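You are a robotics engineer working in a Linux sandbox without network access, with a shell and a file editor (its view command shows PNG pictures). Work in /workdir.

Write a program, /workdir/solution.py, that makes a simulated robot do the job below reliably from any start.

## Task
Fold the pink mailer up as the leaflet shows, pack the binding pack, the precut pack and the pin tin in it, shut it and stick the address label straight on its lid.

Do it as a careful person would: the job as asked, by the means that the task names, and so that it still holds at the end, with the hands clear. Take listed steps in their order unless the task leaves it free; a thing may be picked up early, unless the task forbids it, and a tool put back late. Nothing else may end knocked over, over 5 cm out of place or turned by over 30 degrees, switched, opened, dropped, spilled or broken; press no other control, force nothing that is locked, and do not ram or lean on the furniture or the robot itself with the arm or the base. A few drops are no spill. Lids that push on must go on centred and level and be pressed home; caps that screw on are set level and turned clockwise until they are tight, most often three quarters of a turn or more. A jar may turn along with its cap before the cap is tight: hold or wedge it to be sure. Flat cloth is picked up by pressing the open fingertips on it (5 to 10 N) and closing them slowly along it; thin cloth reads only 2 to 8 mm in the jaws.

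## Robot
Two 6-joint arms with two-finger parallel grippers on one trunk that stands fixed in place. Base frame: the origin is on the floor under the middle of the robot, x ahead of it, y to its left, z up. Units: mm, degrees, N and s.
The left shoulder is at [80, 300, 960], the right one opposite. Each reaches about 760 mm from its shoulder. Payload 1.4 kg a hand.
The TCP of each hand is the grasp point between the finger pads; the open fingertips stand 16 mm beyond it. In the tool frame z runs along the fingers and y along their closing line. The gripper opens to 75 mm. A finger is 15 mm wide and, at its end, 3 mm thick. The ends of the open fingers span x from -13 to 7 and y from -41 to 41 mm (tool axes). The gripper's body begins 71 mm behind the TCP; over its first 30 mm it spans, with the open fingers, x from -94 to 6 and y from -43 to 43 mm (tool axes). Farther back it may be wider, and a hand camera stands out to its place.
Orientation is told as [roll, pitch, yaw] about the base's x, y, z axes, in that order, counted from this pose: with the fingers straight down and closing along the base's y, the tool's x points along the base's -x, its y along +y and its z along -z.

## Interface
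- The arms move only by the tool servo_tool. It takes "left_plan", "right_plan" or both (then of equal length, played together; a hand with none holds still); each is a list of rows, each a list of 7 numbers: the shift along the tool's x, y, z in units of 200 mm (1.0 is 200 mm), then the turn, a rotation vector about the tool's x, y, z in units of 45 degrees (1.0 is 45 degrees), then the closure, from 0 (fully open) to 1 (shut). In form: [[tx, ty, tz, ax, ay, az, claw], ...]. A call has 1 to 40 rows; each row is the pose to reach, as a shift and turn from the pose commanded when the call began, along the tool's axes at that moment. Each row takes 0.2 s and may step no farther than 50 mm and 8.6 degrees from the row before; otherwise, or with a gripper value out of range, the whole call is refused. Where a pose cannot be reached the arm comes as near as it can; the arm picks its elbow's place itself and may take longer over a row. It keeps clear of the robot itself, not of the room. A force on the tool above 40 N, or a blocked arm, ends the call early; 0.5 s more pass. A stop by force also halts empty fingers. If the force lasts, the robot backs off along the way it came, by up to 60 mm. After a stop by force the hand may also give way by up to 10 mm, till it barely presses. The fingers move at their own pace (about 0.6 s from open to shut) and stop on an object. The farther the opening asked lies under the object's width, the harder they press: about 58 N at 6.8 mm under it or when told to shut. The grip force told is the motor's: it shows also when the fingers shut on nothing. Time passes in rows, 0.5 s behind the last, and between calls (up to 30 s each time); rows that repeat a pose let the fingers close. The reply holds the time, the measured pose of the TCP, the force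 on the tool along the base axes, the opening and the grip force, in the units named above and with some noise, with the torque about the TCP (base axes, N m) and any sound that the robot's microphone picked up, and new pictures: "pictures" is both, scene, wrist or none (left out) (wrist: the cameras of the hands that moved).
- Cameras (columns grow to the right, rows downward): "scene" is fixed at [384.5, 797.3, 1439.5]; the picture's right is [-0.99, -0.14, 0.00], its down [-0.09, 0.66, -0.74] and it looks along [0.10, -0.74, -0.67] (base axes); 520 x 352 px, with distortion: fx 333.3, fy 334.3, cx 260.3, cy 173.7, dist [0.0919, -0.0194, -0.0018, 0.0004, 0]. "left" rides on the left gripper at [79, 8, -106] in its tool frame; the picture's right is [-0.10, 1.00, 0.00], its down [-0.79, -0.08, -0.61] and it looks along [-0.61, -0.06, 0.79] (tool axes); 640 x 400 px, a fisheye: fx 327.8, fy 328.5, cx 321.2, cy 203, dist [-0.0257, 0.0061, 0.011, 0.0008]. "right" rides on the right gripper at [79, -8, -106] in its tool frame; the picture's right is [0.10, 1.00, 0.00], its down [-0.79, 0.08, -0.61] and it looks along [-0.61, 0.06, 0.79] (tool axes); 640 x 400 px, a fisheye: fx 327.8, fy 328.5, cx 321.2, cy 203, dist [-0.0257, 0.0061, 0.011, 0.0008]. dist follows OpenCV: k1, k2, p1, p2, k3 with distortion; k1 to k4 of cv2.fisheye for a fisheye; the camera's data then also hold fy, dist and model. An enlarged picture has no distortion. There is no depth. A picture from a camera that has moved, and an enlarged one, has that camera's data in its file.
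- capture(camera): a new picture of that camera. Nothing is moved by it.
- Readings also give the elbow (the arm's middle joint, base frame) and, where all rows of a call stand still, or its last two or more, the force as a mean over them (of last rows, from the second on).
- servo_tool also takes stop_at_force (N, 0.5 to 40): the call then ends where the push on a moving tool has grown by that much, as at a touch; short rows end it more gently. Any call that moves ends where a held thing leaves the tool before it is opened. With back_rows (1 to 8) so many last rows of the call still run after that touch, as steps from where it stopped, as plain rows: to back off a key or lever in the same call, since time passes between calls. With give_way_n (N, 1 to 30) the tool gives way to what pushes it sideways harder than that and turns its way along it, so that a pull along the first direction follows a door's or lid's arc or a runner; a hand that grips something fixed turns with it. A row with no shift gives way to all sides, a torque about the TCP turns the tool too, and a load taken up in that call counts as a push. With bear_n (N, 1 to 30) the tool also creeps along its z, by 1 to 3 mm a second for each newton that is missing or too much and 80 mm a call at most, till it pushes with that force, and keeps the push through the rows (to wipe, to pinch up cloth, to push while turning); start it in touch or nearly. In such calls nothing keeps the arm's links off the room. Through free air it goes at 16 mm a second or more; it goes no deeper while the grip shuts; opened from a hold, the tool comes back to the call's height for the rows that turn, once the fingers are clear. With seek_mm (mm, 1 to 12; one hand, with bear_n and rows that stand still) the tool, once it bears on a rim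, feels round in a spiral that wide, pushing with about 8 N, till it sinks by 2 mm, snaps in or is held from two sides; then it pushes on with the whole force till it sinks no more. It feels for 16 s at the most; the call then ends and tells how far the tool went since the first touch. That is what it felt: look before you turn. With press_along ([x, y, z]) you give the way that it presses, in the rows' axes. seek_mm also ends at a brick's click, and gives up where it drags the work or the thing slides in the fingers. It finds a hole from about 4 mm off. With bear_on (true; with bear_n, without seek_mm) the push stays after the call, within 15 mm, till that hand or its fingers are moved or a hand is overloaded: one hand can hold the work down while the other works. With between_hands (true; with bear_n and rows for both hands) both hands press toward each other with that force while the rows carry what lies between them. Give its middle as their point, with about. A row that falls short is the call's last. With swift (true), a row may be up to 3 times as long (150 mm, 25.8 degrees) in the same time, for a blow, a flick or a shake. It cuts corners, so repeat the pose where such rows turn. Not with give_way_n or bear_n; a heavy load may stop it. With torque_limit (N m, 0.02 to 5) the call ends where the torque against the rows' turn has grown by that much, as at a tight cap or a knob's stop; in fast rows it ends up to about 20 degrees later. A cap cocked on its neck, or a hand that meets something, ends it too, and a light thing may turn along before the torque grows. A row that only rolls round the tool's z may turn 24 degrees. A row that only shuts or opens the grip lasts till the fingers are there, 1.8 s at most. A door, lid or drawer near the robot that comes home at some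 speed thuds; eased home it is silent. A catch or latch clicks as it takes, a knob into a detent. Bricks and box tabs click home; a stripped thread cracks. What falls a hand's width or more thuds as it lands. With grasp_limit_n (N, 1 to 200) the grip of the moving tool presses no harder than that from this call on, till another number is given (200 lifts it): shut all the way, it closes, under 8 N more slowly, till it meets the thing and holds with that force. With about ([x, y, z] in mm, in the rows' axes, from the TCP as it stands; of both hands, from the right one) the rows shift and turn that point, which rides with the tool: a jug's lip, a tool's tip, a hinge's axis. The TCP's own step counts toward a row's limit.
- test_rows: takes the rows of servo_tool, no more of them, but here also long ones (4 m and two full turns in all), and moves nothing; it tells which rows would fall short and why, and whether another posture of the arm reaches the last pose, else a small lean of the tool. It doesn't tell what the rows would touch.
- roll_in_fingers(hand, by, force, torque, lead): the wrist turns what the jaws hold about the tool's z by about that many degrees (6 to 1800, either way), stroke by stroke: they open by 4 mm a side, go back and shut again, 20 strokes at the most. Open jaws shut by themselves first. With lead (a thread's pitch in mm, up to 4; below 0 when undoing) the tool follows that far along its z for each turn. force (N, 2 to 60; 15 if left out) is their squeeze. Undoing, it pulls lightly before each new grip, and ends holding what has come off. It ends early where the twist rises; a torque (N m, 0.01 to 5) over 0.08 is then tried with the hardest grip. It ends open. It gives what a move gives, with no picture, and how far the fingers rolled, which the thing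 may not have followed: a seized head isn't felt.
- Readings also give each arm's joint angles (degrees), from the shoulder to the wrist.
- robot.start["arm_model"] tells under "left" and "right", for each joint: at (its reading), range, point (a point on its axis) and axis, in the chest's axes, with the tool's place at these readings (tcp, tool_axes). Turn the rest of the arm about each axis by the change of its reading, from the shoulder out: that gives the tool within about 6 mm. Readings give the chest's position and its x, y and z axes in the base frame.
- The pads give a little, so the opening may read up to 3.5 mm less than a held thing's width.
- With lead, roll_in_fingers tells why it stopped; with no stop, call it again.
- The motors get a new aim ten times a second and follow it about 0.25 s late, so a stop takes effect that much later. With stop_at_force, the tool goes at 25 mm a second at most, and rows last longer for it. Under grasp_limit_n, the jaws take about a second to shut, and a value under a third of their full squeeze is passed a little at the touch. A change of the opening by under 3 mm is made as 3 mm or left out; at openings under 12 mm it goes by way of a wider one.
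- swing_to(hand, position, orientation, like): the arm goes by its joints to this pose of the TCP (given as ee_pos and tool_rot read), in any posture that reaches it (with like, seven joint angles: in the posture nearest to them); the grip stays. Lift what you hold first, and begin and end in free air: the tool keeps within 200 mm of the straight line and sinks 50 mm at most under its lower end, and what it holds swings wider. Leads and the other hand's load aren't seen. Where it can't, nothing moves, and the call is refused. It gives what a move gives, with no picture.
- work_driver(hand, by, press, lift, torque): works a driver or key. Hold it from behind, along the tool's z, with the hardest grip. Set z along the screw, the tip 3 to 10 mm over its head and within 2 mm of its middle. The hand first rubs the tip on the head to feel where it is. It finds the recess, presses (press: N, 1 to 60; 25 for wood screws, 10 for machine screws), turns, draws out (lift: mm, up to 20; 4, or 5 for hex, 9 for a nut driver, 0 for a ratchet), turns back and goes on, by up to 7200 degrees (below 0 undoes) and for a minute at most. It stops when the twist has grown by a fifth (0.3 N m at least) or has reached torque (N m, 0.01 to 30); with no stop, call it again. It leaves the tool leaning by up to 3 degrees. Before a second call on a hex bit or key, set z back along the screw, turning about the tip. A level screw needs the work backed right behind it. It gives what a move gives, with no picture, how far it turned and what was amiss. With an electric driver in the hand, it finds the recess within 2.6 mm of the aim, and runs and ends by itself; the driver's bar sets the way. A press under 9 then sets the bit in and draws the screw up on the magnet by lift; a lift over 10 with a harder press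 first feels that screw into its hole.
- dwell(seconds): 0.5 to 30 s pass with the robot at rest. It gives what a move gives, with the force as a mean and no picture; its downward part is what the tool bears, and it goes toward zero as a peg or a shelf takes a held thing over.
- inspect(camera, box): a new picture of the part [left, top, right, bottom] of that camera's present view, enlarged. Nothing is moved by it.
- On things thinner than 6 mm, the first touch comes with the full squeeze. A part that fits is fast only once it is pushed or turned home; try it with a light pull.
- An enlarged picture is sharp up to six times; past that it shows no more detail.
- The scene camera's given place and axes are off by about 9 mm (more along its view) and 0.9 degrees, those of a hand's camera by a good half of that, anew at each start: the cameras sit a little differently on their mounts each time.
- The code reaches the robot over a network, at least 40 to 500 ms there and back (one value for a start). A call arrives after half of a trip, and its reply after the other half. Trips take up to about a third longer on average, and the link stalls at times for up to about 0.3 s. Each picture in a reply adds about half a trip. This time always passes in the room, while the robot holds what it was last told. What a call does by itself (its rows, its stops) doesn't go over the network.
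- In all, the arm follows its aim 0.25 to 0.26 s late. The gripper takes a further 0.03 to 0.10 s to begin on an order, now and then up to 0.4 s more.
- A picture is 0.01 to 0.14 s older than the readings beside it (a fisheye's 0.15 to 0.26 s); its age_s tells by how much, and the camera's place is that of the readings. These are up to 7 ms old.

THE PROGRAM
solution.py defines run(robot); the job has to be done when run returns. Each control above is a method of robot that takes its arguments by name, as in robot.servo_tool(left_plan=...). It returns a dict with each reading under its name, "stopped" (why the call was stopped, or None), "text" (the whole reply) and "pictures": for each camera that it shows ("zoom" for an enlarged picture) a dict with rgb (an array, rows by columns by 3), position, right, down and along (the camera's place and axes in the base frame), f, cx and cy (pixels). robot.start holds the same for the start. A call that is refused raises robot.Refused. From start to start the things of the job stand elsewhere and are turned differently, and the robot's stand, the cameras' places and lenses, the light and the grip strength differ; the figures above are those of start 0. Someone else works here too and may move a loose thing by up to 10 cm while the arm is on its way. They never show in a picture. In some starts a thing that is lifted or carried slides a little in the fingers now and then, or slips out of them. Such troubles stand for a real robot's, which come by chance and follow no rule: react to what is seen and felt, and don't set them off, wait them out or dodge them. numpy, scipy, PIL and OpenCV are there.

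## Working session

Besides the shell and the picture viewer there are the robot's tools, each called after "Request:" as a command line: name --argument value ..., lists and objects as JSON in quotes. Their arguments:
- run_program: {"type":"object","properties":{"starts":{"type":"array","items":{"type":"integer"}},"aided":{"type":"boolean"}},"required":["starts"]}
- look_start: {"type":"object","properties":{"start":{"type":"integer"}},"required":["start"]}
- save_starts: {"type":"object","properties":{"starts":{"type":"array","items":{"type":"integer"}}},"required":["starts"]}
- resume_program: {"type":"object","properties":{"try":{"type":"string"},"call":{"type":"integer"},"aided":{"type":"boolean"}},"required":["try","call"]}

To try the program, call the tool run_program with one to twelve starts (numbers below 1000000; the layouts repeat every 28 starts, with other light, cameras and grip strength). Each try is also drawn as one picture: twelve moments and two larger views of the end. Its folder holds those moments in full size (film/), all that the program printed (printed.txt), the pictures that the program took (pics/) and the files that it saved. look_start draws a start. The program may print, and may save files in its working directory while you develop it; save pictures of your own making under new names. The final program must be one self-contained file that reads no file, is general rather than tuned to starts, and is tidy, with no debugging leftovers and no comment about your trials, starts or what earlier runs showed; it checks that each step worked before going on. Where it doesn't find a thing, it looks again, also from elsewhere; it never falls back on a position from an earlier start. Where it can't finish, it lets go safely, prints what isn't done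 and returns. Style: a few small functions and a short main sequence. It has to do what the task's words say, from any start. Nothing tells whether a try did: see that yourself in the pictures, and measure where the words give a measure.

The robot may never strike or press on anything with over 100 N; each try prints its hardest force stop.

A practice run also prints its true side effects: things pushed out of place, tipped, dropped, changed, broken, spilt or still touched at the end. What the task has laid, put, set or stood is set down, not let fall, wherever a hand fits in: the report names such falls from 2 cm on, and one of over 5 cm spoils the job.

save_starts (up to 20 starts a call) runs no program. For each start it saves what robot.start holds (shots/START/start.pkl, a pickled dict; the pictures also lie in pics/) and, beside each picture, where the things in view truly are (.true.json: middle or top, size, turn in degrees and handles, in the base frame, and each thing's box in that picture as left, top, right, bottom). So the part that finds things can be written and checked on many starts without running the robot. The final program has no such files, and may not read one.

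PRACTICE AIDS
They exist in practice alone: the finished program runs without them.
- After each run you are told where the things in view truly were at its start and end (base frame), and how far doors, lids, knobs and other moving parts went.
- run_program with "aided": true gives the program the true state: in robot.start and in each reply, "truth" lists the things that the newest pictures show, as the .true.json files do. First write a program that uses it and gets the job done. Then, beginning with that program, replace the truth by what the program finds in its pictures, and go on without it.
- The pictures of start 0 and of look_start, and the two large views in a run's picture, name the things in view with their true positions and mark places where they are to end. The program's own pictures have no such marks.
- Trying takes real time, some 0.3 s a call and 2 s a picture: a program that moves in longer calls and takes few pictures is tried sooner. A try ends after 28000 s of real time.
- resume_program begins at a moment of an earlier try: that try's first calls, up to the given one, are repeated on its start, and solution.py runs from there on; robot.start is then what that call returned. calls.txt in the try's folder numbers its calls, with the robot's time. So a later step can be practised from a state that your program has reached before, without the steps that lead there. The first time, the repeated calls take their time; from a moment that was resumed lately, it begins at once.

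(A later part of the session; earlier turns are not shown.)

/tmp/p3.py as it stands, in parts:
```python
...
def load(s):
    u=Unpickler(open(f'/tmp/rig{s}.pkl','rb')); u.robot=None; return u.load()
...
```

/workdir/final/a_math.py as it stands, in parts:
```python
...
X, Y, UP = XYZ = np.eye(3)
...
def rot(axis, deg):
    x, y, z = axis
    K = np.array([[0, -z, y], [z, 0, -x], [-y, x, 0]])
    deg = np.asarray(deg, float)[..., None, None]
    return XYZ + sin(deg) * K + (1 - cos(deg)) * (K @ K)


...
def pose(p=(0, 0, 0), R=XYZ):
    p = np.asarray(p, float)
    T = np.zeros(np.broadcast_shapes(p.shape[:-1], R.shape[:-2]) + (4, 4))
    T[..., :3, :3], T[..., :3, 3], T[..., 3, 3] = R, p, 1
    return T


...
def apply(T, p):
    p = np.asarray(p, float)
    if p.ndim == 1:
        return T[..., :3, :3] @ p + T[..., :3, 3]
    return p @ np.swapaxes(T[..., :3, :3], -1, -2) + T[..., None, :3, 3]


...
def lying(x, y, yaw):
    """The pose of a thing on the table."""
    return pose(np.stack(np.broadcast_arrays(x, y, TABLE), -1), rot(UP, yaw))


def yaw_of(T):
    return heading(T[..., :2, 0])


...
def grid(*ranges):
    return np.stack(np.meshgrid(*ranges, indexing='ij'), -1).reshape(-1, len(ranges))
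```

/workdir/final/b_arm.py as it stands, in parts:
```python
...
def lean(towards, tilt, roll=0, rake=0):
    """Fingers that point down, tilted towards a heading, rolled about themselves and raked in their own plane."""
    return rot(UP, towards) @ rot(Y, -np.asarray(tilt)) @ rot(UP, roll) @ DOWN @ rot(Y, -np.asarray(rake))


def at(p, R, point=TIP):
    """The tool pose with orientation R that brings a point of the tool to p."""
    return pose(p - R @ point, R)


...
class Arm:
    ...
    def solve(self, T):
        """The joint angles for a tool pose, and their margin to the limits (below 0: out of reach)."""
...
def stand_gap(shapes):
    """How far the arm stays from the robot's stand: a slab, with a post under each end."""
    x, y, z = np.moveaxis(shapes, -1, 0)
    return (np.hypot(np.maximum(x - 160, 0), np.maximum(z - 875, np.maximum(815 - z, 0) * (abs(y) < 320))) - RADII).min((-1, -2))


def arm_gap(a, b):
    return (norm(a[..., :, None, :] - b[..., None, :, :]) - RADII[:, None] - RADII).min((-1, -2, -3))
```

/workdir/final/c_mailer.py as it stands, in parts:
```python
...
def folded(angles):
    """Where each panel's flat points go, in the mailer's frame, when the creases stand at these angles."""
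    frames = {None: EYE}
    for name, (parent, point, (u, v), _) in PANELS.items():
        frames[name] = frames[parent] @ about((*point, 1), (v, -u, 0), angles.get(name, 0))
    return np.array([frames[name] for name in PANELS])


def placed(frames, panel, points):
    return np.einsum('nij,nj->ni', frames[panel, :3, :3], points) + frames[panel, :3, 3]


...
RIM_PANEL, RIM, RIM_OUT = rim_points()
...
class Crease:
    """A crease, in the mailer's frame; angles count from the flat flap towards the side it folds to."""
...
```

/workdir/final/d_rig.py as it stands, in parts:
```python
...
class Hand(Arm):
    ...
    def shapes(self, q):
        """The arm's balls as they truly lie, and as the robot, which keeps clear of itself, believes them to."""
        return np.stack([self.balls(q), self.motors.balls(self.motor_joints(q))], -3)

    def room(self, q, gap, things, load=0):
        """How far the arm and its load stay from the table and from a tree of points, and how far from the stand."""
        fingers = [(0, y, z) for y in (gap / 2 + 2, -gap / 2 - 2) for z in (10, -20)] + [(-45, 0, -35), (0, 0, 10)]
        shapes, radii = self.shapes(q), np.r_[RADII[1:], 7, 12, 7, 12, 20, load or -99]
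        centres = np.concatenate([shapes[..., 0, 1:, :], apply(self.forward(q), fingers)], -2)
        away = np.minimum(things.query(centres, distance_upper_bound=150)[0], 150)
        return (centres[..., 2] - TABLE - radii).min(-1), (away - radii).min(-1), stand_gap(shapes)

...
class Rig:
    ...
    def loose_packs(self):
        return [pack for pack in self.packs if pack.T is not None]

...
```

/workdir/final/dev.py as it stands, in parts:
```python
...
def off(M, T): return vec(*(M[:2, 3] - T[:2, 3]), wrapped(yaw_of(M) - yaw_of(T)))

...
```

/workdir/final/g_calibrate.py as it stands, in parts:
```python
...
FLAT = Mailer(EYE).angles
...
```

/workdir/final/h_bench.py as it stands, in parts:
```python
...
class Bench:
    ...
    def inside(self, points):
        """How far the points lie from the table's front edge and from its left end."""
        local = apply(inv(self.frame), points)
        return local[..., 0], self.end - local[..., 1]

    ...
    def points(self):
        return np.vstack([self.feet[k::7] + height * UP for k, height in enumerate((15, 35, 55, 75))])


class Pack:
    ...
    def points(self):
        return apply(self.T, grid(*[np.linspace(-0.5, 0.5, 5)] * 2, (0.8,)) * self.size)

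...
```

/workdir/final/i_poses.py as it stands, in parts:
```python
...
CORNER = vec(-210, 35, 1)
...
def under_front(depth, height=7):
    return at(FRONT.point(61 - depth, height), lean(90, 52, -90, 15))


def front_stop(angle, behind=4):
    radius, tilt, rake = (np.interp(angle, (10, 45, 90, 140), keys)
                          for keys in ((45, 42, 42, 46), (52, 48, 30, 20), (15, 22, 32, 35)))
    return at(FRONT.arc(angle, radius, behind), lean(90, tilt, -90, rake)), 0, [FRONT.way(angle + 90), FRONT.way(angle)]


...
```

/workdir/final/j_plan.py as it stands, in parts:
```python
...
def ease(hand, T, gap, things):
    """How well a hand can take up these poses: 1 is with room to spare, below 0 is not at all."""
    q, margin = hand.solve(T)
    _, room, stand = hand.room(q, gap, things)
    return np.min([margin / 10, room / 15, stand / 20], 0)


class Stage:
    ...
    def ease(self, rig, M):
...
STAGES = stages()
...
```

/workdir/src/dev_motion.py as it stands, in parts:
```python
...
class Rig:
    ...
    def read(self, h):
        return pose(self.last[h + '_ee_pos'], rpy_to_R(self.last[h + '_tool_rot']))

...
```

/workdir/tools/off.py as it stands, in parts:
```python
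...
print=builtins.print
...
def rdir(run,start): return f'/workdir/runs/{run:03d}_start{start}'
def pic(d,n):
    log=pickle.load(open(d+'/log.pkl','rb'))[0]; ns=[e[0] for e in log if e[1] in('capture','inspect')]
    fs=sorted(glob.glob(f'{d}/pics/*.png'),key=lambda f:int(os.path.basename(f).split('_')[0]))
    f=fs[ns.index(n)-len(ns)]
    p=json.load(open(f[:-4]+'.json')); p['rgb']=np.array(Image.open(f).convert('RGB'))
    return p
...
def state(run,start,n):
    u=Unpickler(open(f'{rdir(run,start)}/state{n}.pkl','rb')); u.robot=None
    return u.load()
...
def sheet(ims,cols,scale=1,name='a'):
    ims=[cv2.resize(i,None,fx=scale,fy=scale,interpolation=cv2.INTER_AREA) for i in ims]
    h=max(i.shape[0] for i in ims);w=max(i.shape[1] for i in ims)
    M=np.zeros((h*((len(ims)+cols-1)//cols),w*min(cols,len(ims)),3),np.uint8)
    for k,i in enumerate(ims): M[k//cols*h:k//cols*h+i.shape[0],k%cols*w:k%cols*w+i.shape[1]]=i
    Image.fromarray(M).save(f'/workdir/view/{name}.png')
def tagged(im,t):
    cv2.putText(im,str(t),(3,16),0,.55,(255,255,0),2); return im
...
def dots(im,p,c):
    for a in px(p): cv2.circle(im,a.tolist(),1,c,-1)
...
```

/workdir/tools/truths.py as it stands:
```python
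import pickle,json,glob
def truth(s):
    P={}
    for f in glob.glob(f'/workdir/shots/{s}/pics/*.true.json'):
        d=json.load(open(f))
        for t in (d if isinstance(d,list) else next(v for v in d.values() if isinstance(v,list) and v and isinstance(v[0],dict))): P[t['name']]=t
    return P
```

```bash
cd /workdir && cat tools/out.sh tools/fails.sh tools/hist.py tools/hands.py /tmp/q1.py; for s in 1 14; do echo "--- $s"; cut -c1-230 runs/067_start$s/out.txt | head -50; done
```

```text
#!/bin/bash
# tools/out.sh RUN [grep pattern] : out.txt of all starts of a run
cd /workdir; for d in runs/$(printf %03d $1)_start*; do echo "--- $d"; grep -E "${2:-.}" $d/out.txt | cut -c1-${3:-220}; done
#!/bin/bash
# tools/fails.sh RUN : last finished step before each trouble
cd /workdir; tools/out.sh $1 '==|!!!|\*\*\*|END' ${2:-170} | grep -v "click" | sed -e 's/ done: call//' -e 's/hand out of reach, approached as far as the arm can/OOR/' | awk '/^== [0-9]/{last=$0; next} {if(last)print last; last=""; print} END{if(last)print last}'
exec(open('/workdir/tools/off.py').read())
run,st,lo,hi=map(int,sys.argv[1:5]); names=sys.argv[5:]
log=pickle.load(open(rdir(run,st)+'/log.pkl','rb'))[0]
last=None
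for n,tool,kw,r,aims in log:
    if lo<=n<=hi and 'time_s' in r:
        T={t['name'].replace('pink mailer ',''):t for t in r.get('truth') or []}
        row=[T.get(k,{}).get('now',T.get(k,{}).get('centre','-')) for k in names]
        if row!=last: print(n,tool[:5],r['time_s'],*row, np.int32(r['right_wrist_force']))
        last=row
exec(open('/workdir/tools/off.py').read())
run,st,lo,hi=map(int,sys.argv[1:5])
log=pickle.load(open(rdir(run,st)+'/log.pkl','rb'))[0]
for n,tool,kw,r,aims in log:
    if lo<=n<=hi:
        T={t['name'].replace('pink mailer ',''):t for t in r.get('truth') or []}
        if 'left_ee_pos' in r: print(n,tool[:5],r['time_s'],*[f"{h[0]} {np.int32(r[h+'_ee_pos'])} F{np.int32(r[h+'_wrist_force'])} g{r[h+'_finger_gap']}" for h in ('left','right')],T.get('lid',{}).get('now',''))
        else: print(n,tool,kw.get('camera'),T.get('lid',{}).get('now',''))
exec(open('/workdir/tools/off.py').read())
rig=state(64,5,627)[0]; Dev.rig=rig
L,R=rig.hands; things=cKDTree(rig.bench.points())
def ez(M,pairs):
    out=[]
    for pair in pairs:
        poses=[(h,M@T) for h,T in zip(rig.hands,pair) if T is not None]
        s=[]
        for h,T in poses:
            q,m=h.solve(T); _,room,st=h.room(q,30,things); s.append(f'{h.name[0]}{m:.0f}/{min(st,99):.0f}')
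        if len(poses)==2: s.append(f'g{arm_gap(*(h.shapes(h.solve(T)[0]) for h,T in poses)):.0f}')
        out.append(' '.join(s))
    return ' | '.join(out)
for P in ((450,-20,-104),(430,0,-95)):
  M=lying(*P)
  print('pack',P,ez(M,[((lifted(slot(p),h),None)[::p.side]) for p in rig.packs for h in (0,100)]))
for P in ((400,0,-60),(420,0,-60),(440,20,-55)):
  M=lying(*P)
  print('clamp',P,ez(M,[(wall_grip(1),None),(lifted(wall_grip(1),65),None),(backed(lid_clamp(-42),95),None),(lid_clamp(-42),None),(lid_clamp(-10),None)]))
for P in ((402,0,-90),(420,0,-90),(420,-30,-90)):
  M=lying(*P); print(P)
  A=open_box(15); print(' tuck',ez(M,[(lid_clamp(15),T) for T in [flap_entry('tuck',A)[0][0]]+[flap_stop('tuck',A,a)[0] for a in (-23,45,90,140)]+[backed(flap_stop('tuck',A,70)[0],35)]]))
  A=open_box(-8,84); print(' rw',ez(M,[(lid_clamp(-8),T) for T in [flap_entry('right wing',A)[0][0]]+[flap_stop('right wing',A,a)[0] for a in (-23,90,150)]+[backed(flap_stop('right wing',A,80)[0],50)]]))
  C=tuck_clamp(-8,84); print(' tc',ez(M,[(lid_clamp(-8),backed(C,55)),(lid_clamp(-8),C),(backed(lid_clamp(-8),95),C)]))
  print(' lw',ez(M,[(T,C) for T in [flap_entry('left wing',A)[0][0]]+[flap_stop('left wing',A,a)[0] for a in (-23,90,150)]+[backed(flap_stop('left wing',A,80)[0],50)]]))
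  print(' shut',ez(M,[(None,T) for T in [lifted(hook_stop(-8,84,18)[0],25)]+[hook_stop(l,120,0)[0] for l in (10,33,55,68)]+[lid_press(l)[0] for l in (70,90)]]))
  for roll in (90,-90): print(' label',roll,ez(M,[(None,label_stop(roll,85)),(label_press(0,25),label_stop(roll,13)),(label_press(0,25),pose((0,-25,0))@label_stop(roll,13)),(label_press(0,25),pose((80,-28,27))@label_stop(roll,13))]))
--- 1
== 0 find the mailer done: call 108 t=219 cpu=7
[201.  -0.] 320 [('front', [392, -9, 4], 0.3), ('back', [353, -8, -66], 1.1), ('left', [450, 50, -72], 2.4), ('right', [442, -11, -104], 1.1), ('lid', [417, -13, -73], 0.7)]
== 1 find the packs done: call 139 t=294 cpu=10
[155] put binding pack right [ 280 -360  -90] true [281.0, -357.0, 748.0] 0 in box [-400.7  -84.7    8. ]
[179] put pin tin left [400 460 -30] true [402.0, 459.0, 748.0] 0 in box [294.5 359.3   8. ]
[201] put precut pack left [280 400 -90] true [281.0, 400.0, 748.0] 0 in box [170.6 412.    8. ]
== 2 move the packs aside done: call 203 t=412 cpu=13
[204] look 128/0.93 true [480   1 741  49   0] off [-0.5 -0.1  0.5] 
[205] look 128/0.93 true [480   1 741  49   0] off [-0.5 -0.1  0.5] 
[234] look 623/0.96 true [371 -12 741  15   0] off [-0.6  0.1  0.5] 
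[253] look 639/0.93 true [388  -6 741   6   0] off [-2.1 -0.6  0.1] 
[265] look 459/0.97 true [388  -6 741   6   0] off [-2.3 -1.1  0.1] 
   [266] *** {'left hand out of reach, approached as far as the arm can': "row 1 (row 1: the arm would meet the robot's body; short by 4.0 mm and 0.0 degrees)"}
   [266] !!! the left hand fell short of its way ['fold_front:1627', 'get_under_front:1614', 'tip_blank:1589', 'reach:448', 'steer:439', 'move:414', 'move:509', 'play:534']
[278] look 276/0.99 true [388  -6 741   6   0] off [-1.6 -0.7  0.2] 
[279] look 275/0.99 true [388  -6 741   6   0] off [-1.4 -0.6  0.2] 
[289] look 459/0.96 true [388  -6 741   6   0] off [-2.2 -1.2  0.1] 
   [290] *** {'left hand out of reach, approached as far as the arm can': "row 1 (row 1: the arm would meet the robot's body; short by 4.0 mm and 0.0 degrees)"}
   [290] !!! the left hand fell short of its way ['fold_front:1627', 'get_under_front:1614', 'tip_blank:1589', 'reach:448', 'steer:439', 'move:414', 'move:509', 'play:534']
[302] look 276/0.99 true [388  -6 741   6   0] off [-1.3 -0.7  0.2] 
[303] look 276/0.99 true [388  -6 741   6   0] off [-1.4 -0.4  0.2] 
[313] look 460/0.97 true [388  -6 741   6   0] off [-2.2 -0.7  0.1] 
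   [320] *** {'left hand out of reach, approached as far as the arm can': "row 1 (row 1: the arm would meet the robot's body; short by 5.0 mm and 0.0 degrees)"}
   [320] !!! the left hand fell short of its way ['fold_front:1627', 'get_under_front:1614', 'tip_blank:1593', 'steer:439', 'move:414', 'move:509', 'play:534']
== FAILED in raise the front wall at call 331: Failed('fold_front failed 3 times') ['attempt:2084']
--- 14
== 0 find the mailer done: call 107 t=190 cpu=7
[254.  -0.] 426 [('front', [438, 99, 12], 1.2), ('back', [399, 28, -62], 1.4), ('left', [450, 50, -72], 1.7), ('right', [414, 88, -104], 1.3), ('lid', [419, -67, -81], 0.2)]
== 1 find the packs done: call 138 t=263 cpu=10
[155] put binding pack right [ 340 -340  -30] true [323.0, -347.0, 748.0] 0 in box [367.8 403.3   8. ]
   [170] *** {'stopped': 'stopped in row 6 (left hand): the held thing left the tool; the commanded pose is now the measured one'}
   [170] !!! stopped in row 6 (left hand): the held thing left the tool; the commanded pose is now the measured one ['park:1428', 'put_on_table:1391', 'travel:454', 'move:414', 'move:516']
[206] put pin tin left [460 500 119] true [472.0, 489.0, 748.0] 0 in box [-108.3 -299.9    8. ]
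[227] put precut pack left [340 500 119] true [351.0, 491.0, 748.0] 0 in box [   1.4 -350.9    8. ]
== 2 move the packs aside done: call 229 t=430 cpu=14
[230] look 309/0.98 true [ 495  171  741 -156    0] off [-5.3 12.1  1.1] 
[231] look 308/0.98 true [ 495  171  741 -156    0] off [-5.6 11.3  1.3] 
[261] look 839/0.93 true [ 384  152  741 -110    0] off [-3.5  8.6  2. ] 
[281] look 705/0.90 true [370 132 741 -89   0] off [-3.3  9.   1.6] 
[304] look 736/0.92 true [377 104 741 -47   0] off [-2.1  9.6  1.7] 
[332] look 707/0.91 true [407  84 741   4   0] off [-2.2 10.2  1.2] 
[346] look 219/0.95 true [436  86 741  10   0] off [-3.1  9.8  1.1] 
[357] look 282/0.91 true [436  86 741  10   0] off [-3.5 10.6  1.2] 
[370] tip 82/0.60 seen [-1.8 -4.  25.6 -6.   0.3  0.2] true [ -6.9 -12.8  25.   -5.9   0.2  -2.7] front z 39 (38) true [428  83 766   8   6] off [ 4.5 13.6  3.2] lo=-8(0) lt=-13(0) li=-13(0)
[378] tip 64/0.47 seen [-8.8 -5.3 28.3 -5.1 -5.2 -1.7] true [-11.3 -14.   38.4  -7.5  -2.7  -3.8] front z 44 (57) true [424  81 779   8   8] off [ 8.5 15.6  3.2] lo=-9(0) lt=-15(0) li=-19(0)
[386] tip 52/0.31 seen [ 3.6  1.8 24.1 -3.  -5.4  2.6] true [-14.3 -13.2  45.3  -9.   -4.7  -4.1] front z 36 (68) true [421  81 786   7  10] off [11.5 15.6  4.2] lo=-9(0) lt=-14(0) li=-23(0)
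   [386] !!! the blank did not tip ['fold_front:1627', 'get_under_front:1614', 'tip_blank:1601']
[398] look 233/0.96 true [437  73 742   5   0] off [-1.8 10.9  1.2] li=-10(0)
[399] look 226/0.95 true [437  73 742   5   0] off [-1.7 11.   1.2] li=-10(0)
[409] look 258/0.83 true [437  73 742   5   0] off [-2.2 10.7  0.9] li=-10(0)
[421] tip 133/0.76 seen [-7.5 -5.2 17.1 -2.5  3.1 -0.6] true [ -6.2 -12.9  14.2  -3.    3.   -2.4] front z 21 (19) true [430  70 755   3   4] off [ 4.8 13.7  2.9] lo=-5(0) lt=-10(0) li=-23(0)
[428] tip 111/0.66 seen [-9.3 -4.2 19.  -3.   3.5 -1.2] true [ -8.5 -13.9  17.6  -2.7   3.5  -2.7] front z 24 (22) true [428  69 759   3   5] off [ 6.8 14.7  2.9] lo=-7(0) lt=-13(0) li=-27(0)
[433] tip 122/0.70 seen [-12.4  -5.2  23.5  -3.9   3.5  -1.3] true [-12.5 -14.6  22.   -3.7   3.4  -3.3] front z 30 (28) true [424  68 763   3   5] off [10.8 15.7  2.9] lo=-8(0) lt=-14(0) li=-36(0)
   [443] *** {'left hand out of reach, approached as far as the arm can': "row 19 (row 19: the arm would meet the robot's body; short by 10.0 mm and 2.0 degrees)"}
   [443] !!! the left hand fell short of its way ['fold_front:1631', 'move:414', 'move:509', 'play:534']
   [445] *** {'left hand out of reach, approached as far as the arm can': "row 1 (row 1: the arm would meet the robot's body; short by 15.0 mm and 0.0 degrees)"}
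[456] look 201/0.90 true [433  80 742   6   1] off [-2.8 11.1  1.9] lo=4(0) li=-16(0)
[457] look 199/0.87 true [433  80 742   6   1] off [-2.7 11.1  1.9] lo=4(0) li=-16(0)
[467] look 230/0.83 true [433  80 742   6   1] off [-3.3 10.8  1.6] lo=4(0) li=-16(0)
[477] tip 87/0.60 seen [-7.  -9.2 18.3 -3.9  2.6 -0.6] true [ -5.7 -13.   11.9  -3.7   1.7  -2.7] front z 25 (19) true [426  77 753   5   4] off [ 3.7 13.8  2.6] lo=-3 lt=-7(0) li=-29(0)
   [489] *** {'left hand out of reach, approached as far as the arm can': "row 16 (row 16: the arm would meet the robot's body; short by 8.0 mm and 2.0 degrees)"}
   [489] !!! the left hand fell short of its way ['fold_front:1631', 'move:414', 'move:509', 'play:534']
   [491] *** {'left hand out of reach, approached as far as the arm can': "row 1 (row 1: the arm would meet the robot's body; short by 16.0 mm and 0.0 degrees)"}
== FAILED in raise the front wall at call 501: Failed('fold_front failed 3 times') ['attempt:2084']
```

```bash
cd /workdir && ls runs/067_start14 | head -30; ls runs/067_start14/film; cat > /tmp/v1.py <<'EOF'
exec(open('/workdir/tools/off.py').read())
run,st=int(sys.argv[1]),int(sys.argv[2]); ns=list(map(int,sys.argv[3:]))
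d=rdir(run,st); log=pickle.load(open(d+'/log.pkl','rb'))[0]
caps=[(e[0],e[2]['camera']) for e in log if e[1] in('capture','inspect')]
ims=[]
for n in ns:
    k,cam=min(caps,key=lambda c:abs(c[0]-n)); p=pic(d,k); im=p['rgb']
    if cam!='scene': im=im[::-1,::-1].copy()
    s=520/im.shape[1]; ims.append(tagged(cv2.resize(im,None,fx=s,fy=s),f'{k} {cam}'))
sheet(ims,3)
EOF
python3 /tmp/v1.py 67 14 353 355 357 367 369 385
```

```text
calls.txt
film
film.png
log.pkl
out.txt
pics
printed.txt
solution.py
state107.pkl
state138.pkl
state229.pkl
states.txt
00_0s.png
01_36s.png
02_72s.png
03_118s.png
04_167s.png
05_227s.png
06_346s.png
07_480s.png
08_553s.png
09_633s.png
10_748s.png
11_881s.png
```

View /workdir/view/a.png

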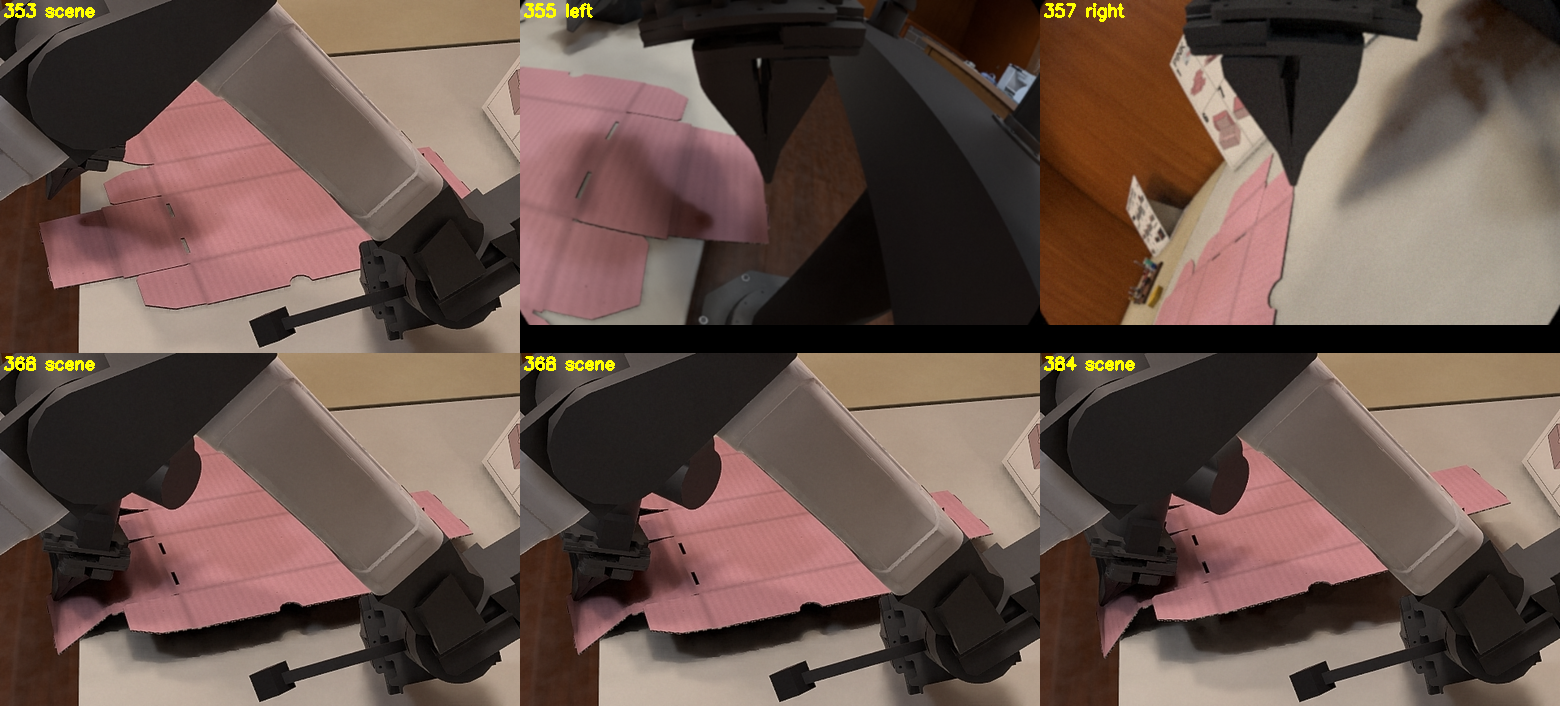

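```bash
cd /workdir && for d in runs/067_start*; do echo $d; stat -c '%y %n' $d/state*.pkl $d/log.pkl $d/solution.py $d/film.png | cut -c12-19,36- | sort | tr '\n' ' ' | sed -e "s#$d/##g"; echo; tail -1 $d/calls.txt | cut -c1-80; ls $d/pics/*.png | wc -l; done; for d in runs/063_start5 runs/064_start5 runs/065_start5 runs/066_start5; do echo $d; stat -c '%y %n' $d/state*.pkl $d/log.pkl $d/solution.py | cut -c12-19,36- | sort | tr '\n' ' ' | sed -e "s#$d/##g"; echo; tail -1 $d/calls.txt | cut -c1-80; done
```

```text
runs/067_start1
00:00:00 film.png 06:39:26 solution.py 06:42:48 state108.pkl 06:43:53 state139.pkl 06:45:59 state203.pkl 06:50:27 log.pkl 
331 655.1 s swing_to
70
runs/067_start14
00:00:00 film.png 06:39:02 solution.py 06:42:01 state107.pkl 06:43:05 state138.pkl 06:45:56 state229.pkl 06:55:52 log.pkl 
501 880.7 s swing_to
94
runs/067_start19
00:00:00 film.png 06:39:23 solution.py 06:42:53 state110.pkl 06:43:58 state141.pkl 06:45:53 state205.pkl 07:26:58 log.pkl 
1002 1748.6 s swing_to
129
runs/067_start20
00:00:00 film.png 06:39:02 solution.py 06:42:20 state110.pkl 06:43:25 state141.pkl 06:45:19 state199.pkl 06:53:00 log.pkl 
419 738.8 s swing_to
83
runs/067_start25
00:00:00 film.png 06:39:01 solution.py 06:42:38 state110.pkl 06:43:47 state141.pkl 06:45:19 state190.pkl 06:48:50 log.pkl 
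286 555.8 s swing_to
63
runs/067_start4
00:00:00 film.png 06:39:02 solution.py 06:42:26 state110.pkl 06:43:31 state141.pkl 06:45:02 state187.pkl 06:50:40 state316.pkl 06:52:14 log.pkl 
381 714.4 s swing_to
76
runs/063_start5
04:31:49 solution.py 04:38:44 state378.pkl 04:43:45 log.pkl 04:43:45 state453.pkl 
453 774.9 s capture
runs/064_start5
04:52:42 solution.py 05:07:55 state534.pkl 05:14:55 log.pkl 05:14:55 state627.pkl 
627 1103.5 s capture
runs/065_start5
05:28:33 solution.py 05:44:57 state728.pkl 05:48:11 state769.pkl 05:50:54 state795.pkl 05:54:05 state832.pkl 05:56:04 log.pkl 05:56:04 state889.pkl 
889 1552.0 s capture
runs/066_start5
06:18:06 solution.py 06:36:03 log.pkl 06:36:03 state975.pkl 
975 1687.8 s capture
```

```bash
cd /workdir && for s in 4 19 20 25; do echo "--- $s"; cut -c1-200 runs/067_start$s/out.txt | grep -v "put " | head -32; done
```

```text
--- 4
== 0 find the mailer done: call 110 t=222 cpu=7
[304.   0.] 322 [('front', [490, 0, 8], 1.1), ('back', [405, 10, -62], 1.5), ('left', [450, 50, -72], 2.6), ('right', [450, -20, -104], 2.6), ('lid', [425, -40, -77], 0.8)]
== 1 find the packs done: call 141 t=297 cpu=10
== 2 move the packs aside done: call 187 t=378 cpu=12
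[188] look 263/0.97 true [437  52 741 -52   0] off [ 2.5 -4.1 -0.4] 
[189] look 263/0.97 true [437  52 741 -52   0] off [ 2.5 -4.1 -0.4] 
[213] look 755/0.90 true [474   1 741 -18   0] off [ 1.5 -3.6 -0.8] 
[233] look 800/0.89 true [486   0 741   6   0] off [ 1.7 -3.7 -0.8] 
[244] look 450/0.93 true [486   0 741   6   0] off [ 1.6 -4.  -0.8] 
[258] tip 336/0.92 seen [-6.4 -1.9 19.7 -3.   2.5 -1.1] true [-8.2  2.6 18.6 -3.5  2.1 -0.5] front z 25 (25) true [479  -2 760   5   4] off [ 8.6 -2.   0.2] lo=-8(0) lt=-14(0) li=-14(0)
[267] tip 317/0.92 seen [-8.7 -1.5 24.1 -4.   1.7 -1.2] true [-10.1   2.8  23.7  -4.1   1.7  -0.5] front z 32 (32) true [477  -2 765   5   4] off [10.6 -2.   0.2] lo=-9(0) lt=-15(0) li=-20(0)
[284] look 485/0.93 true [481  10 741   8   0] off [ 1.6 -2.7 -0.5] li=-8(0) front=17
[314] look 498/0.93 true [483  20 741  13   0] off [ 2.7 -4.2 -0.6] li=-6(0) front=74
== 3 raise the front wall done: call 316 t=602 cpu=16
[321] look 389/0.94 true [483  20 741  13   0] off [ 2.8 -2.6 -0.5] li=-6(0) front=74
   [327] !!! the right hand missed the middle of the front wall ['fold_back:1681', 'hold_front:1651', 'take_hold:1549']
[343] look 481/0.69 true [482  68 741  14   0] off [ 3.1 -4.4  0. ] li=-6(0) front=46(72)
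[348] look 305/0.71 true [482  68 741  14   0] off [ 3.3 -4.4  0.1] li=-6(0) front=46(72)
   [354] !!! the right hand missed the middle of the front wall ['fold_back:1681', 'hold_front:1651', 'take_hold:1549']
[367] look 312/0.73 true [482  68 741  14   0] off [ 3.6 -5.  -0. ] li=-6(0) front=46(72)
   [373] !!! the right hand missed the middle of the front wall ['fold_back:1681', 'hold_front:1651', 'take_hold:1549']
== FAILED in raise the back wall at call 381: Failed('fold_back failed 3 times') ['attempt:2084']
--- 19
== 0 find the mailer done: call 110 t=229 cpu=7
[312.  -0.] 474 [('front', [482, -36, 0], -0.4), ('back', [413, 118, -50], 1.0), ('left', [420, 50, -72], 1.2), ('right', [450, -20, -104], 1.4), ('lid', [417, -40, -77], 0.9)]
== 1 find the packs done: call 141 t=302 cpu=10
== 2 move the packs aside done: call 205 t=411 cpu=13
[206] look 56/0.95 true [411  90 741 -89   0] off [9.8 3.6 0.6] 
[207] look 57/0.93 true [411  90 741 -89   0] off [10.3  3.2  0.7] 
[235] LOOK FAILED true [399 141 741 -42   0] off [ 22.3 -47.8 -46.3] 
   [235] !!! the mailer does not look as it should ['fold_front:1627', 'get_under_front:1607', 'drag_to_edge:1512', 'look:2165', 'look:837']
[251] look 481/0.96 true [399 141 741 -42   0] off [10.7  2.7  0.8] 
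[252] look 237/0.95 true [399 141 741 -42   0] off [10.9  2.   0.9] 
[281] look 635/0.94 true [408  37 741 -10   0] off [11.8  3.1  0.2] 
[303] look 199/0.92 true [446   7 741   0   0] off [10.8  4.   0.7] 
[322] look 201/0.93 true [449  38 741   0   0] off [11.   2.8  1.1] 
[345] look 207/0.96 true [471  49 741   0   0] off [10.3  3.7  0.6] 
[374] look 621/0.84 true [443   1 741   0   0] off [11.6  2.8  0.4] 
[398] look 613/0.88 true [444  38 741   0   0] off [11.4  2.9  1.2] 
[417] look 193/0.92 true [443   3 741   1   0] off [11.4  3.1  0.9] 
[435] look 195/0.92 true [446  37 741   1   0] off [11.7  3.2  1. ] 
[457] look 208/0.98 true [471  48 741   0   0] off [10.2  4.   0.7] 
[486] look 609/0.86 true [441   0 741   2   0] off [12.3  3.1  0.5] 
[510] look 611/0.89 true [445  37 741   1   0] off [10.8  3.6  1. ] 
[529] look 179/0.94 true [442   3 741   3   0] off [11.6  3.6  0.4] 
[548] look 186/0.91 true [444  35 741   1   0] off [11.6  3.5  0.9] 
[571] look 208/0.96 true [470  48 741   0   0] off [10.6  3.7  0.9] 
[600] look 620/0.88 true [442   3 741   2   0] off [11.8  3.4  0.9] 
   [618] !!! the blank could not be dragged to the edge of the table ['fold_front:1627', 'get_under_front:1607', 'drag_to_edge:1524']
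[629] look 242/0.95 true [444  38 741   1   0] off [11.4  3.   0.6] 
[630] look 238/0.93 true [444  38 741   1   0] off [11.5  3.3  0.6] 
[650] look 195/0.95 true [444   4 741   1   0] off [10.9  3.8  0.9] 
[669] look 200/0.93 true [450  37 741   1   0] off [10.7  3.1  0.4] 
[690] look 200/0.93 true [471  49 741   0   0] off [10.9  4.2  0.6] 
[719] look 634/0.86 true [444  -1 741  -1   0] off [11.7  3.7  0.7] 
--- 20
== 0 find the mailer done: call 110 t=210 cpu=7
[251.  -0.] 332 [('front', [438, 99, 16], 1.0), ('back', [405, 10, -62], 1.2), ('left', [450, 50, -72], 2.6), ('right', [442, -11, -108], 1.4), ('lid', [411, 5, -73], 0.4)]
== 1 find the packs done: call 141 t=280 cpu=10
== 2 move the packs aside done: call 199 t=380 cpu=13
[205] look 259/0.78 true [447 -48 741 -58   0] off [ 0.  13.6  1.2] 
[211] look 257/0.77 true [447 -48 741 -58   0] off [-0.3 14.8  1.1] 
[239] look 921/0.94 true [471  14 741 -23   0] off [-1.7 14.4  1.5] 
[262] look 587/0.86 true [452  79 741  10   0] off [-4.3 14.   1.5] 
[276] look 53/0.85 true [445  85 741  13   0] off [-3.  12.4  1.9] 
[287] look 391/0.92 true [445  85 741  13   0] off [-4.  12.8  1.9] 
[300] tip 220/0.84 seen [-8.  -0.7 33.1 -6.7  0.4 -2. ] true [ -7.7 -15.7  30.6  -7.2   0.   -3.6] front z 48 (47) true [438  81 772  11   7] off [ 3.  16.8  3.9] li=-12(0) lt=-12(0) lo=-8(0)
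   [312] *** {'left hand out of reach, approached as far as the arm can': "row 16 (row 16: the arm would meet the robot's body; short by 6.0 mm and 1.0 degrees)"}
   [312] !!! the left hand fell short of its way ['fold_front:1631', 'move:414', 'move:509', 'play:534']
   [314] *** {'left hand out of reach, approached as far as the arm can': "row 1 (row 1: the arm would meet the robot's body; short by 15.0 mm and 0.0 degrees)"}
[324] look 221/0.94 true [442  88 741  13   0] off [-3.  12.6  1.5] front=13
[325] look 222/0.94 true [442  88 741  13   0] off [-2.9 12.7  1.5] front=13
[335] look 378/0.92 true [442  88 741  13   0] off [-3.8 12.3  1.5] front=13
[348] tip 148/0.87 seen [-6.9  3.2 38.3 -7.6  2.5 -1.9] true [ -5.9 -14.2  27.9  -6.7   0.1  -3.1] front z 53 (43) true [436  85 769  11   7] off [ 2.2 15.3  3.5] li=-12(0) lt=-11(0) lo=-8(0) front=13
   [360] *** {'left hand out of reach, approached as far as the arm can': "row 15 (row 15: the arm would meet the robot's body; short by 5.0 mm and 1.0 degrees)"}
   [360] !!! the left hand fell short of its way ['fold_front:1631', 'move:414', 'move:509', 'play:534']
   [362] *** {'left hand out of reach, approached as far as the arm can': "row 1 (row 1: the arm would meet the robot's body; short by 15.0 mm and 0.0 degrees)"}
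[372] look 224/0.95 true [440  93 741  13   0] off [-3.8 12.4  2. ] front=16
[373] look 223/0.95 true [440  93 741  13   0] off [-3.8 12.5  2. ] front=16
[383] look 383/0.92 true [440  93 741  13   0] off [-4.7 12.2  2. ] front=16
[397] tip 131/0.87 seen [-9.1  3.7 42.9 -8.3  2.9 -2.5] true [ -7.9 -15.   29.3  -7.9  -0.1  -3.7] front z 59 (47) true [432  89 770  11   8] off [ 3.3 16.2  4. ] li=-13(0) lt=-13(0) lo=-8(0) front=16
   [408] *** {'left hand out of reach, approached as far as the arm can': "row 15 (row 15: the arm would meet the robot's body; short by 9.0 mm and 2.0 degrees)"}
   [408] !!! the left hand fell short of its way ['fold_front:1631', 'move:414', 'move:509', 'play:534']
   [410] *** {'left hand out of reach, approached as far as the arm can': "row 1 (row 1: the arm would meet the robot's body; short by 16.0 mm and 0.0 degrees)"}
== FAILED in raise the front wall at call 419: Failed('fold_front failed 3 times') ['attempt:2084']
--- 25
== 0 find the mailer done: call 110 t=239 cpu=7
[346.   0.] 474 [('front', [528, 0, 4], 0.5), ('back', [449, 19, -58], 1.1), ('left', [450, 50, -72], 2.4), ('right', [450, -20, -104], 2.2), ('lid', [425, -40, -77], 0.4)]
== 1 find the packs done: call 141 t=315 cpu=10
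== 2 move the packs aside done: call 190 t=405 cpu=12
[191] look 215/0.94 true [512 158 741 133   0] off [-5.6  3.6 -0.2] 
[192] look 217/0.95 true [512 158 741 133   0] off [-5.5  3.6 -0.2] 
[219] look 647/0.94 true [524 134 741 108   0] off [-4.8  3.3 -0.3] 
[248] LOOK FAILED true [536  52 741  52   0] off [-16.8  85.3  55.7] 
   [248] !!! the mailer does not look as it should ['fold_front:1627', 'get_under_front:1607', 'drag_to_edge:1512', 'look:2165', 'look:837']
[264] LOOK FAILED true [536  52 741  52   0] off [-16.8  85.3  55.7] 
   [264] !!! the mailer does not look as it should ['fold_front:1625', 'look:2165', 'look:837']
[276] LOOK FAILED true [536  52 741  52   0] off [-16.8  85.3  55.7] 
   [276] !!! the mailer does not look as it should ['fold_front:1625', 'look:2165', 'look:837']
== FAILED in raise the front wall at call 286: Failed('fold_front failed 3 times') ['attempt:2084']
```

```bash
cd /workdir && cat > tools/rigs.py <<'EOF'
exec(open('/workdir/tools/off.py').read())
def planned():
    """start -> rig just after planning, from the newest run that has it"""
    out={}
    for d in sorted(glob.glob('/workdir/runs/0[6-9]*_start*')+glob.glob('/workdir/runs/1*_start*')):
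        run=int(d.split('/')[-1][:3]); st=int(d.split('start')[1])
        if run<67 or not os.path.exists(d+'/out.txt'): continue
        for line in open(d+'/out.txt'):
            if line.startswith('== 1 '): out[st]=(run,int(line.split('call ')[1].split()[0]))
    return {st:state(run,st,n)[0] for st,(run,n) in sorted(out.items())}
def ez(rig,M,pairs):
    out=[]; things=cKDTree(rig.bench.points())
    for pair in pairs:
        poses=[(h,M@T) for h,T in zip(rig.hands,pair) if T is not None]
        s=[]
        for h,T in poses:
            q,m=h.solve(T); _,room,st=h.room(q,30,things); s.append(f'{h.name[0]}{m:.0f}/{min(st,99):.0f}'+(f'/t{room:.0f}' if room<20 else ''))
        if len(poses)==2: s.append(f'g{arm_gap(*(h.shapes(h.solve(T)[0]) for h,T in poses)):.0f}')
        out.append(' '.join(s))
    return ' | '.join(out)
def top(rig,Ms=(),angles=FLAT):
    im=np.full((300,480,3),40,np.uint8)
    dots(im,apply(rig.bench.frame,grid([0],np.arange(-600,rig.bench.end,5),[0])),(200,200,200))
    dots(im,apply(rig.bench.frame,grid(np.arange(0,600,5),[rig.bench.end],[0])),(120,120,120))
    dots(im,rig.bench.feet,(0,200,200))
    for p in rig.loose_packs(): dots(im,p.points(),(255,255,0))
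    dots(im,apply(rig.box.M,RIM[::2]),(120,80,80))
    for M,c in zip(Ms,((255,100,100),(100,255,100),(100,100,255),(255,100,255),(255,255,255))): dots(im,apply(M,placed(folded(angles),RIM_PANEL,RIM)[::2]),c)
    return im
EOF
cat > /tmp/q2.py <<'EOF'
exec(open('/workdir/tools/rigs.py').read())
R=planned()
sheet([tagged(top(r,[r.places['front']]),s) for s,r in R.items()],3)
for s,r in R.items():
    print(s,np.int32([*r.places['front'][:2,3],yaw_of(r.places['front'])]),ez(r,r.places['front'],STAGES['front'].pairs))
r=R[19]
for y in (0,60,120,180):
    M=lying(495,y,12); print(y,ez(r,M,STAGES['front'].pairs), r.bench.room(apply(M,STAGES['front'].outline)).min())
EOF
python3 /tmp/q2.py
```

```text
1 [392  -9   4] l57/5 r36/99 g172 | l41/16 r40/99 g152 | l41/16 r49/99 g74 | l41/16 r54/99 g29 | r69/99
4 [490   0   8] l42/99 r19/81 g175 | l58/99 r29/90 g152 | l58/99 r57/99 g74 | l58/99 r53/99 g34 | r31/99
14 [438  99  12] l52/48 r34/93/t19 g175 | l32/50 r39/96 g152 | l32/50 r56/99 g74 | l32/50 r46/99 g34 | r22/99
19 [482 -36   0] l37/92 r35/98 g177 | l62/99 r39/99/t7 g152 | l62/99 r69/99 g74 | l62/99 r70/99 g34 | r47/99/t17
20 [438  99  16] l52/47 r21/84 g174 | l32/45 r29/90 g152 | l32/45 r50/99 g74 | l32/45 r43/99 g26 | r21/99
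25 [528   0   4] l37/99 r12/77/t12 g178 | l65/99 r21/85/t7 g152 | l65/99 r45/99 g74 | l65/99 r39/99 g34 | r17/98
0 l42/99 r3/65/t-13 g170 | l62/99 r16/80/t-18 g152 | l62/99 r49/99/t9 g74 | l62/99 r48/99 g34 | r27/99/t13 1.1453417969603912
60 l46/99 r6/68/t-13 g175 | l51/99 r14/78/t-15 g152 | l51/99 r39/99 g74 | l51/99 r34/99 g34 | r12/91 21.33638688747716
120 l47/99 r4/64/t-11 g179 | l42/99 r9/71/t-8 g152 | l42/99 r26/98 g74 | l42/99 r17/91 g34 | r-6/58 66.04906349092094
180 l47/99 r-2/50/t-7 g181 | l35/99 r-0/55 g152 | l35/99 r10/83 g74 | l35/99 r-2/60 g34 | r-26/57 60.544926410722574
```

View /workdir/view/a.png

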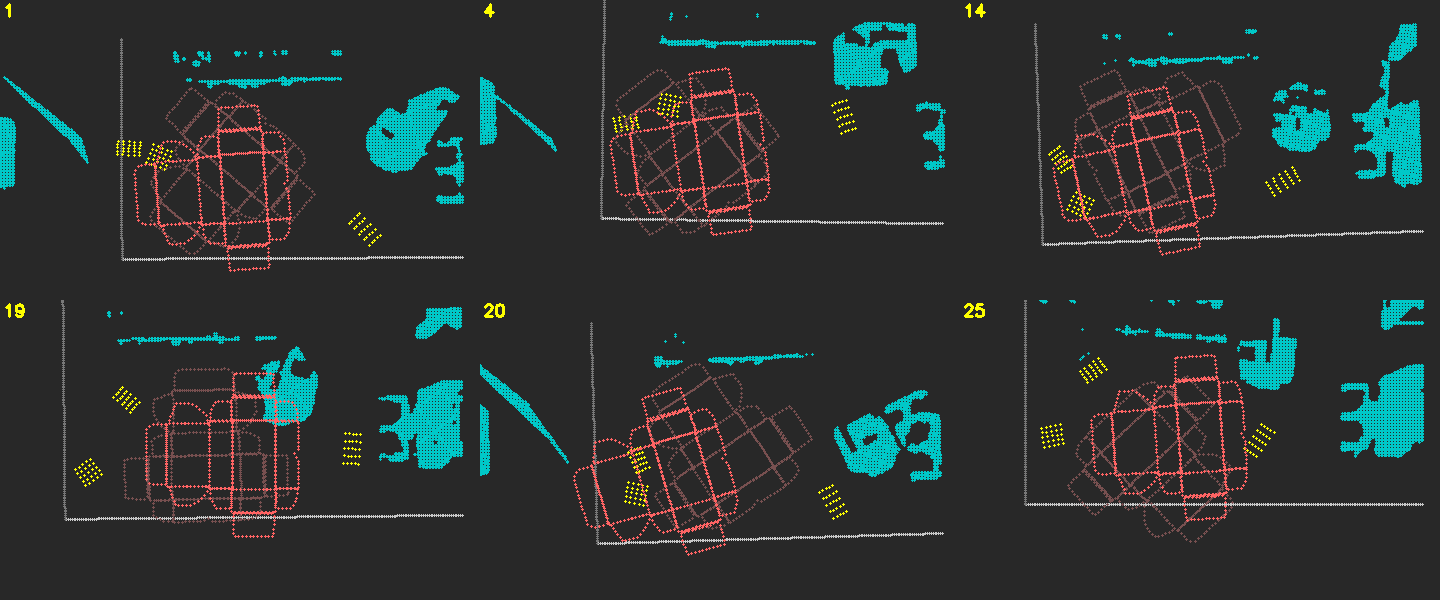

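```bash
cd /workdir && cat > /tmp/q3.py <<'EOF'
exec(open('/workdir/tools/rigs.py').read())
R=planned()
def place(r,y,yaw=13):
    M=r.bench.frame@pose((0,y,0),rot(UP,yaw)); d=r.bench.inside(apply(M,CORNER))[0]
    return r.bench.frame@pose((-25-d,y,0),rot(UP,yaw))
ys=np.arange(-80,141,40)
P={s:np.array([place(r,y) for y in ys]) for s,r in R.items()}
TH={s:cKDTree(r.bench.points()) for s,r in R.items()}
print('ys',ys)
for s,r in R.items(): print(s,'room',np.int32(r.bench.room(apply(P[s],STAGES['front'].outline)).min(1)))
# tipper
best=[]
for tw in (150,165,180,195,210,225):
  for tilt in (15,20,25,30,35,40):
    for roll in (0,30,60,75,90,105,120,-60,-90):
      for rake in (0,):
        A=lean(tw,tilt,roll,rake); sc=[]
        for s in (1,25):
            r=R[s]; T=P[s][1:5:3,None]@np.array([at(CORNER+d,A) for d in ((0,0,40),(0,0,0),(5,0,-22))])
            q,m=r.left.solve(T); sc.append((m.min(),stand_gap(r.left.shapes(q)).min()))
        sc=np.array(sc); best.append((min(sc[:,0].min()/10,sc[:,1].min()/15),tw,tilt,roll,sc.ravel()))
best.sort(key=lambda b:-b[0])
for b in best[:14]: print(b)
for t in (15,20,25,30): print(max([b for b in best if b[2]==t],key=lambda b:b[0]))
# plough line
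for u in (45,-25,-45,-65):
  for rk in (0,15):
    S.FRONT=Crease('front',u,{})
    out=[]
    for s,r in R.items():
        T=P[s][:,None]@np.array([under_front(-45,30),under_front(-20)]+[front_stop(a)[0] for a in (20,90,140)])@pose(R=rot(Y,-rk))
        out.append(ease(r.right,T,0,TH[s]).min(1).round(1).tolist())
    print(u,rk,dict(zip(R,out)))
EOF
python3 /tmp/q3.py
```

```text
ys [-80 -40   0  40  80 120]
1 room [58 53 52 56 50 53]
4 room [62 60 57 57 61 31]
14 room [25 62 69 65 64 62]
19 room [ 0  0  0  5 42 61]
20 room [68 62 69 79 43 21]
25 room [ 0  1 30 41 42 46]
(np.float64(1.2654555069674491), 210, 40, 60, array([45.76, 18.98, 21.03, 87.3 ]))
(np.float64(0.8903079778930002), 210, 35, 60, array([44.76, 13.35, 22.81, 90.61]))
(np.float64(0.878970769742322), 210, 40, 75, array([47.56, 13.18, 17.69, 83.07]))
(np.float64(0.7296500195743325), 195, 30, 60, array([42.99, 10.94, 10.57, 81.06]))
(np.float64(0.7147828729372208), 195, 30, 75, array([42.29, 14.72,  7.15, 75.48]))
(np.float64(0.705955397409457), 195, 35, 60, array([42.23, 17.91,  7.06, 74.7 ]))
(np.float64(0.5096200509992798), 195, 25, 75, array([42.69,  7.64, 10.36, 81.28]))
(np.float64(0.5051782728539383), 210, 30, 60, array([44.2 ,  7.58, 23.79, 93.16]))
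(np.float64(0.48385222355358903), 195, 30, 90, array([41.99, 12.56,  4.84, 70.62]))
(np.float64(0.4566140806026813), 210, 35, 75, array([46.38,  6.85, 19.98, 86.85]))
(np.float64(0.3320678518815384), 195, 35, 75, array([41.47, 21.67,  3.32, 67.71]))
(np.float64(0.2685851119321484), 195, 40, 60, array([40.97, 23.47,  2.69, 66.04]))
(np.float64(0.25654969886644685), 195, 25, 60, array([43.33,  3.85, 13.71, 85.97]))
(np.float64(0.211973661486464), 180, 20, 90, array([34.3 ,  3.18,  3.02, 72.03]))
(np.float64(-0.2848446838134843), 165, 15, 105, array([30.16, -4.27,  1.24, 69.72]))
(np.float64(0.211973661486464), 180, 20, 90, array([34.3 ,  3.18,  3.02, 72.03]))
(np.float64(0.5096200509992798), 195, 25, 75, array([42.69,  7.64, 10.36, 81.28]))
(np.float64(0.7296500195743325), 195, 30, 60, array([42.99, 10.94, 10.57, 81.06]))
45 0 {1: [0.8, 1.8, 3.4, 3.5, 3.6, 3.8], 4: [-0.8, -0.2, 0.2, 0.4, 0.5, 0.4], 14: [-1.1, -0.9, -0.8, -0.0, 1.3, 2.2], 19: [-1.6, -1.1, -0.9, -1.0, -0.9, -0.9], 20: [-0.5, 1.2, 2.1, 2.4, 2.5, 2.4], 25: [-3.1, -2.5, -2.2, -1.9, -1.8, -1.9]}
45 15 {1: [0.1, 2.3, 3.6, 3.9, 4.3, 4.6], 4: [1.6, 2.7, 3.5, 3.8, 3.9, 3.6], 14: [-1.1, -1.1, -0.9, -0.6, 1.5, 3.0], 19: [0.3, -1.1, -0.9, -1.3, -1.0, -1.0], 20: [-0.9, 0.9, 2.3, 4.1, 4.4, 4.7], 25: [0.6, 0.6, -0.2, -0.6, -0.2, -0.5]}
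-25 0 {1: [0.6, 1.4, 2.6, 2.6, 2.6, 2.6], 4: [2.2, 2.9, 3.3, 3.4, 3.5, 3.7], 14: [-0.8, -0.9, -0.9, -0.6, 1.5, 3.2], 19: [1.3, 1.3, -0.0, -0.7, -0.6, -0.9], 20: [-0.9, 1.0, 2.3, 3.7, 3.8, 4.0], 25: [-0.1, 0.6, 1.1, 1.2, 1.5, 1.6]}
-25 15 {1: [0.3, 2.0, 2.0, 2.0, 2.0, 2.0], 4: [3.0, 3.2, 3.4, 3.7, 4.0, 4.4], 14: [-0.8, -1.1, -0.6, -0.5, 1.0, 3.4], 19: [1.1, 2.3, 1.5, 0.5, -0.2, -0.6], 20: [-1.1, 0.3, 2.8, 4.0, 4.4, 4.5], 25: [1.5, 2.9, 3.6, 2.9, 2.9, 3.2]}
-45 0 {1: [0.5, 1.5, 1.6, 1.6, 1.6, 1.6], 4: [3.0, 3.3, 3.3, 3.4, 3.5, 3.7], 14: [-0.6, -0.6, -0.6, -0.3, 1.6, 3.5], 19: [1.3, 2.4, 1.1, 0.4, -0.4, -0.6], 20: [-0.8, 1.0, 2.4, 3.7, 3.8, 4.0], 25: [0.8, 1.5, 2.0, 2.4, 2.6, 2.6]}
-45 15 {1: [1.1, 1.1, 1.1, 1.0, 1.0, 1.0], 4: [3.0, 3.1, 3.4, 3.7, 4.0, 4.4], 14: [-0.2, -0.8, -0.4, -0.4, 1.4, 3.7], 19: [0.9, 2.2, 2.8, 1.7, 0.8, 0.1], 20: [-0.6, 0.2, 2.8, 3.6, 3.6, 3.5], 25: [0.9, 2.2, 3.5, 3.8, 4.0, 4.4]}
-65 0 {1: [0.4, 0.6, 0.6, 0.6, 0.6, 0.6], 4: [3.3, 3.3, 3.3, 3.4, 3.5, 3.7], 14: [-0.4, -0.4, -0.4, -0.4, 1.9, 3.2], 19: [0.8, 2.3, 2.2, 1.4, 0.6, 0.1], 20: [-0.6, 0.9, 2.3, 3.2, 3.1, 3.1], 25: [1.0, 2.3, 2.9, 3.3, 3.6, 3.6]}
-65 15 {1: [0.1, 0.1, 0.1, 0.1, 0.1, 0.1], 4: [3.0, 3.1, 3.3, 3.6, 4.0, 4.4], 14: [0.7, 0.0, 0.0, 0.5, 1.7, 2.7], 19: [0.9, 2.3, 3.3, 3.0, 2.1, 1.4], 20: [-0.6, 0.6, 2.7, 2.7, 2.6, 2.6], 25: [0.8, 1.9, 3.5, 3.8, 4.1, 4.4]}
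```

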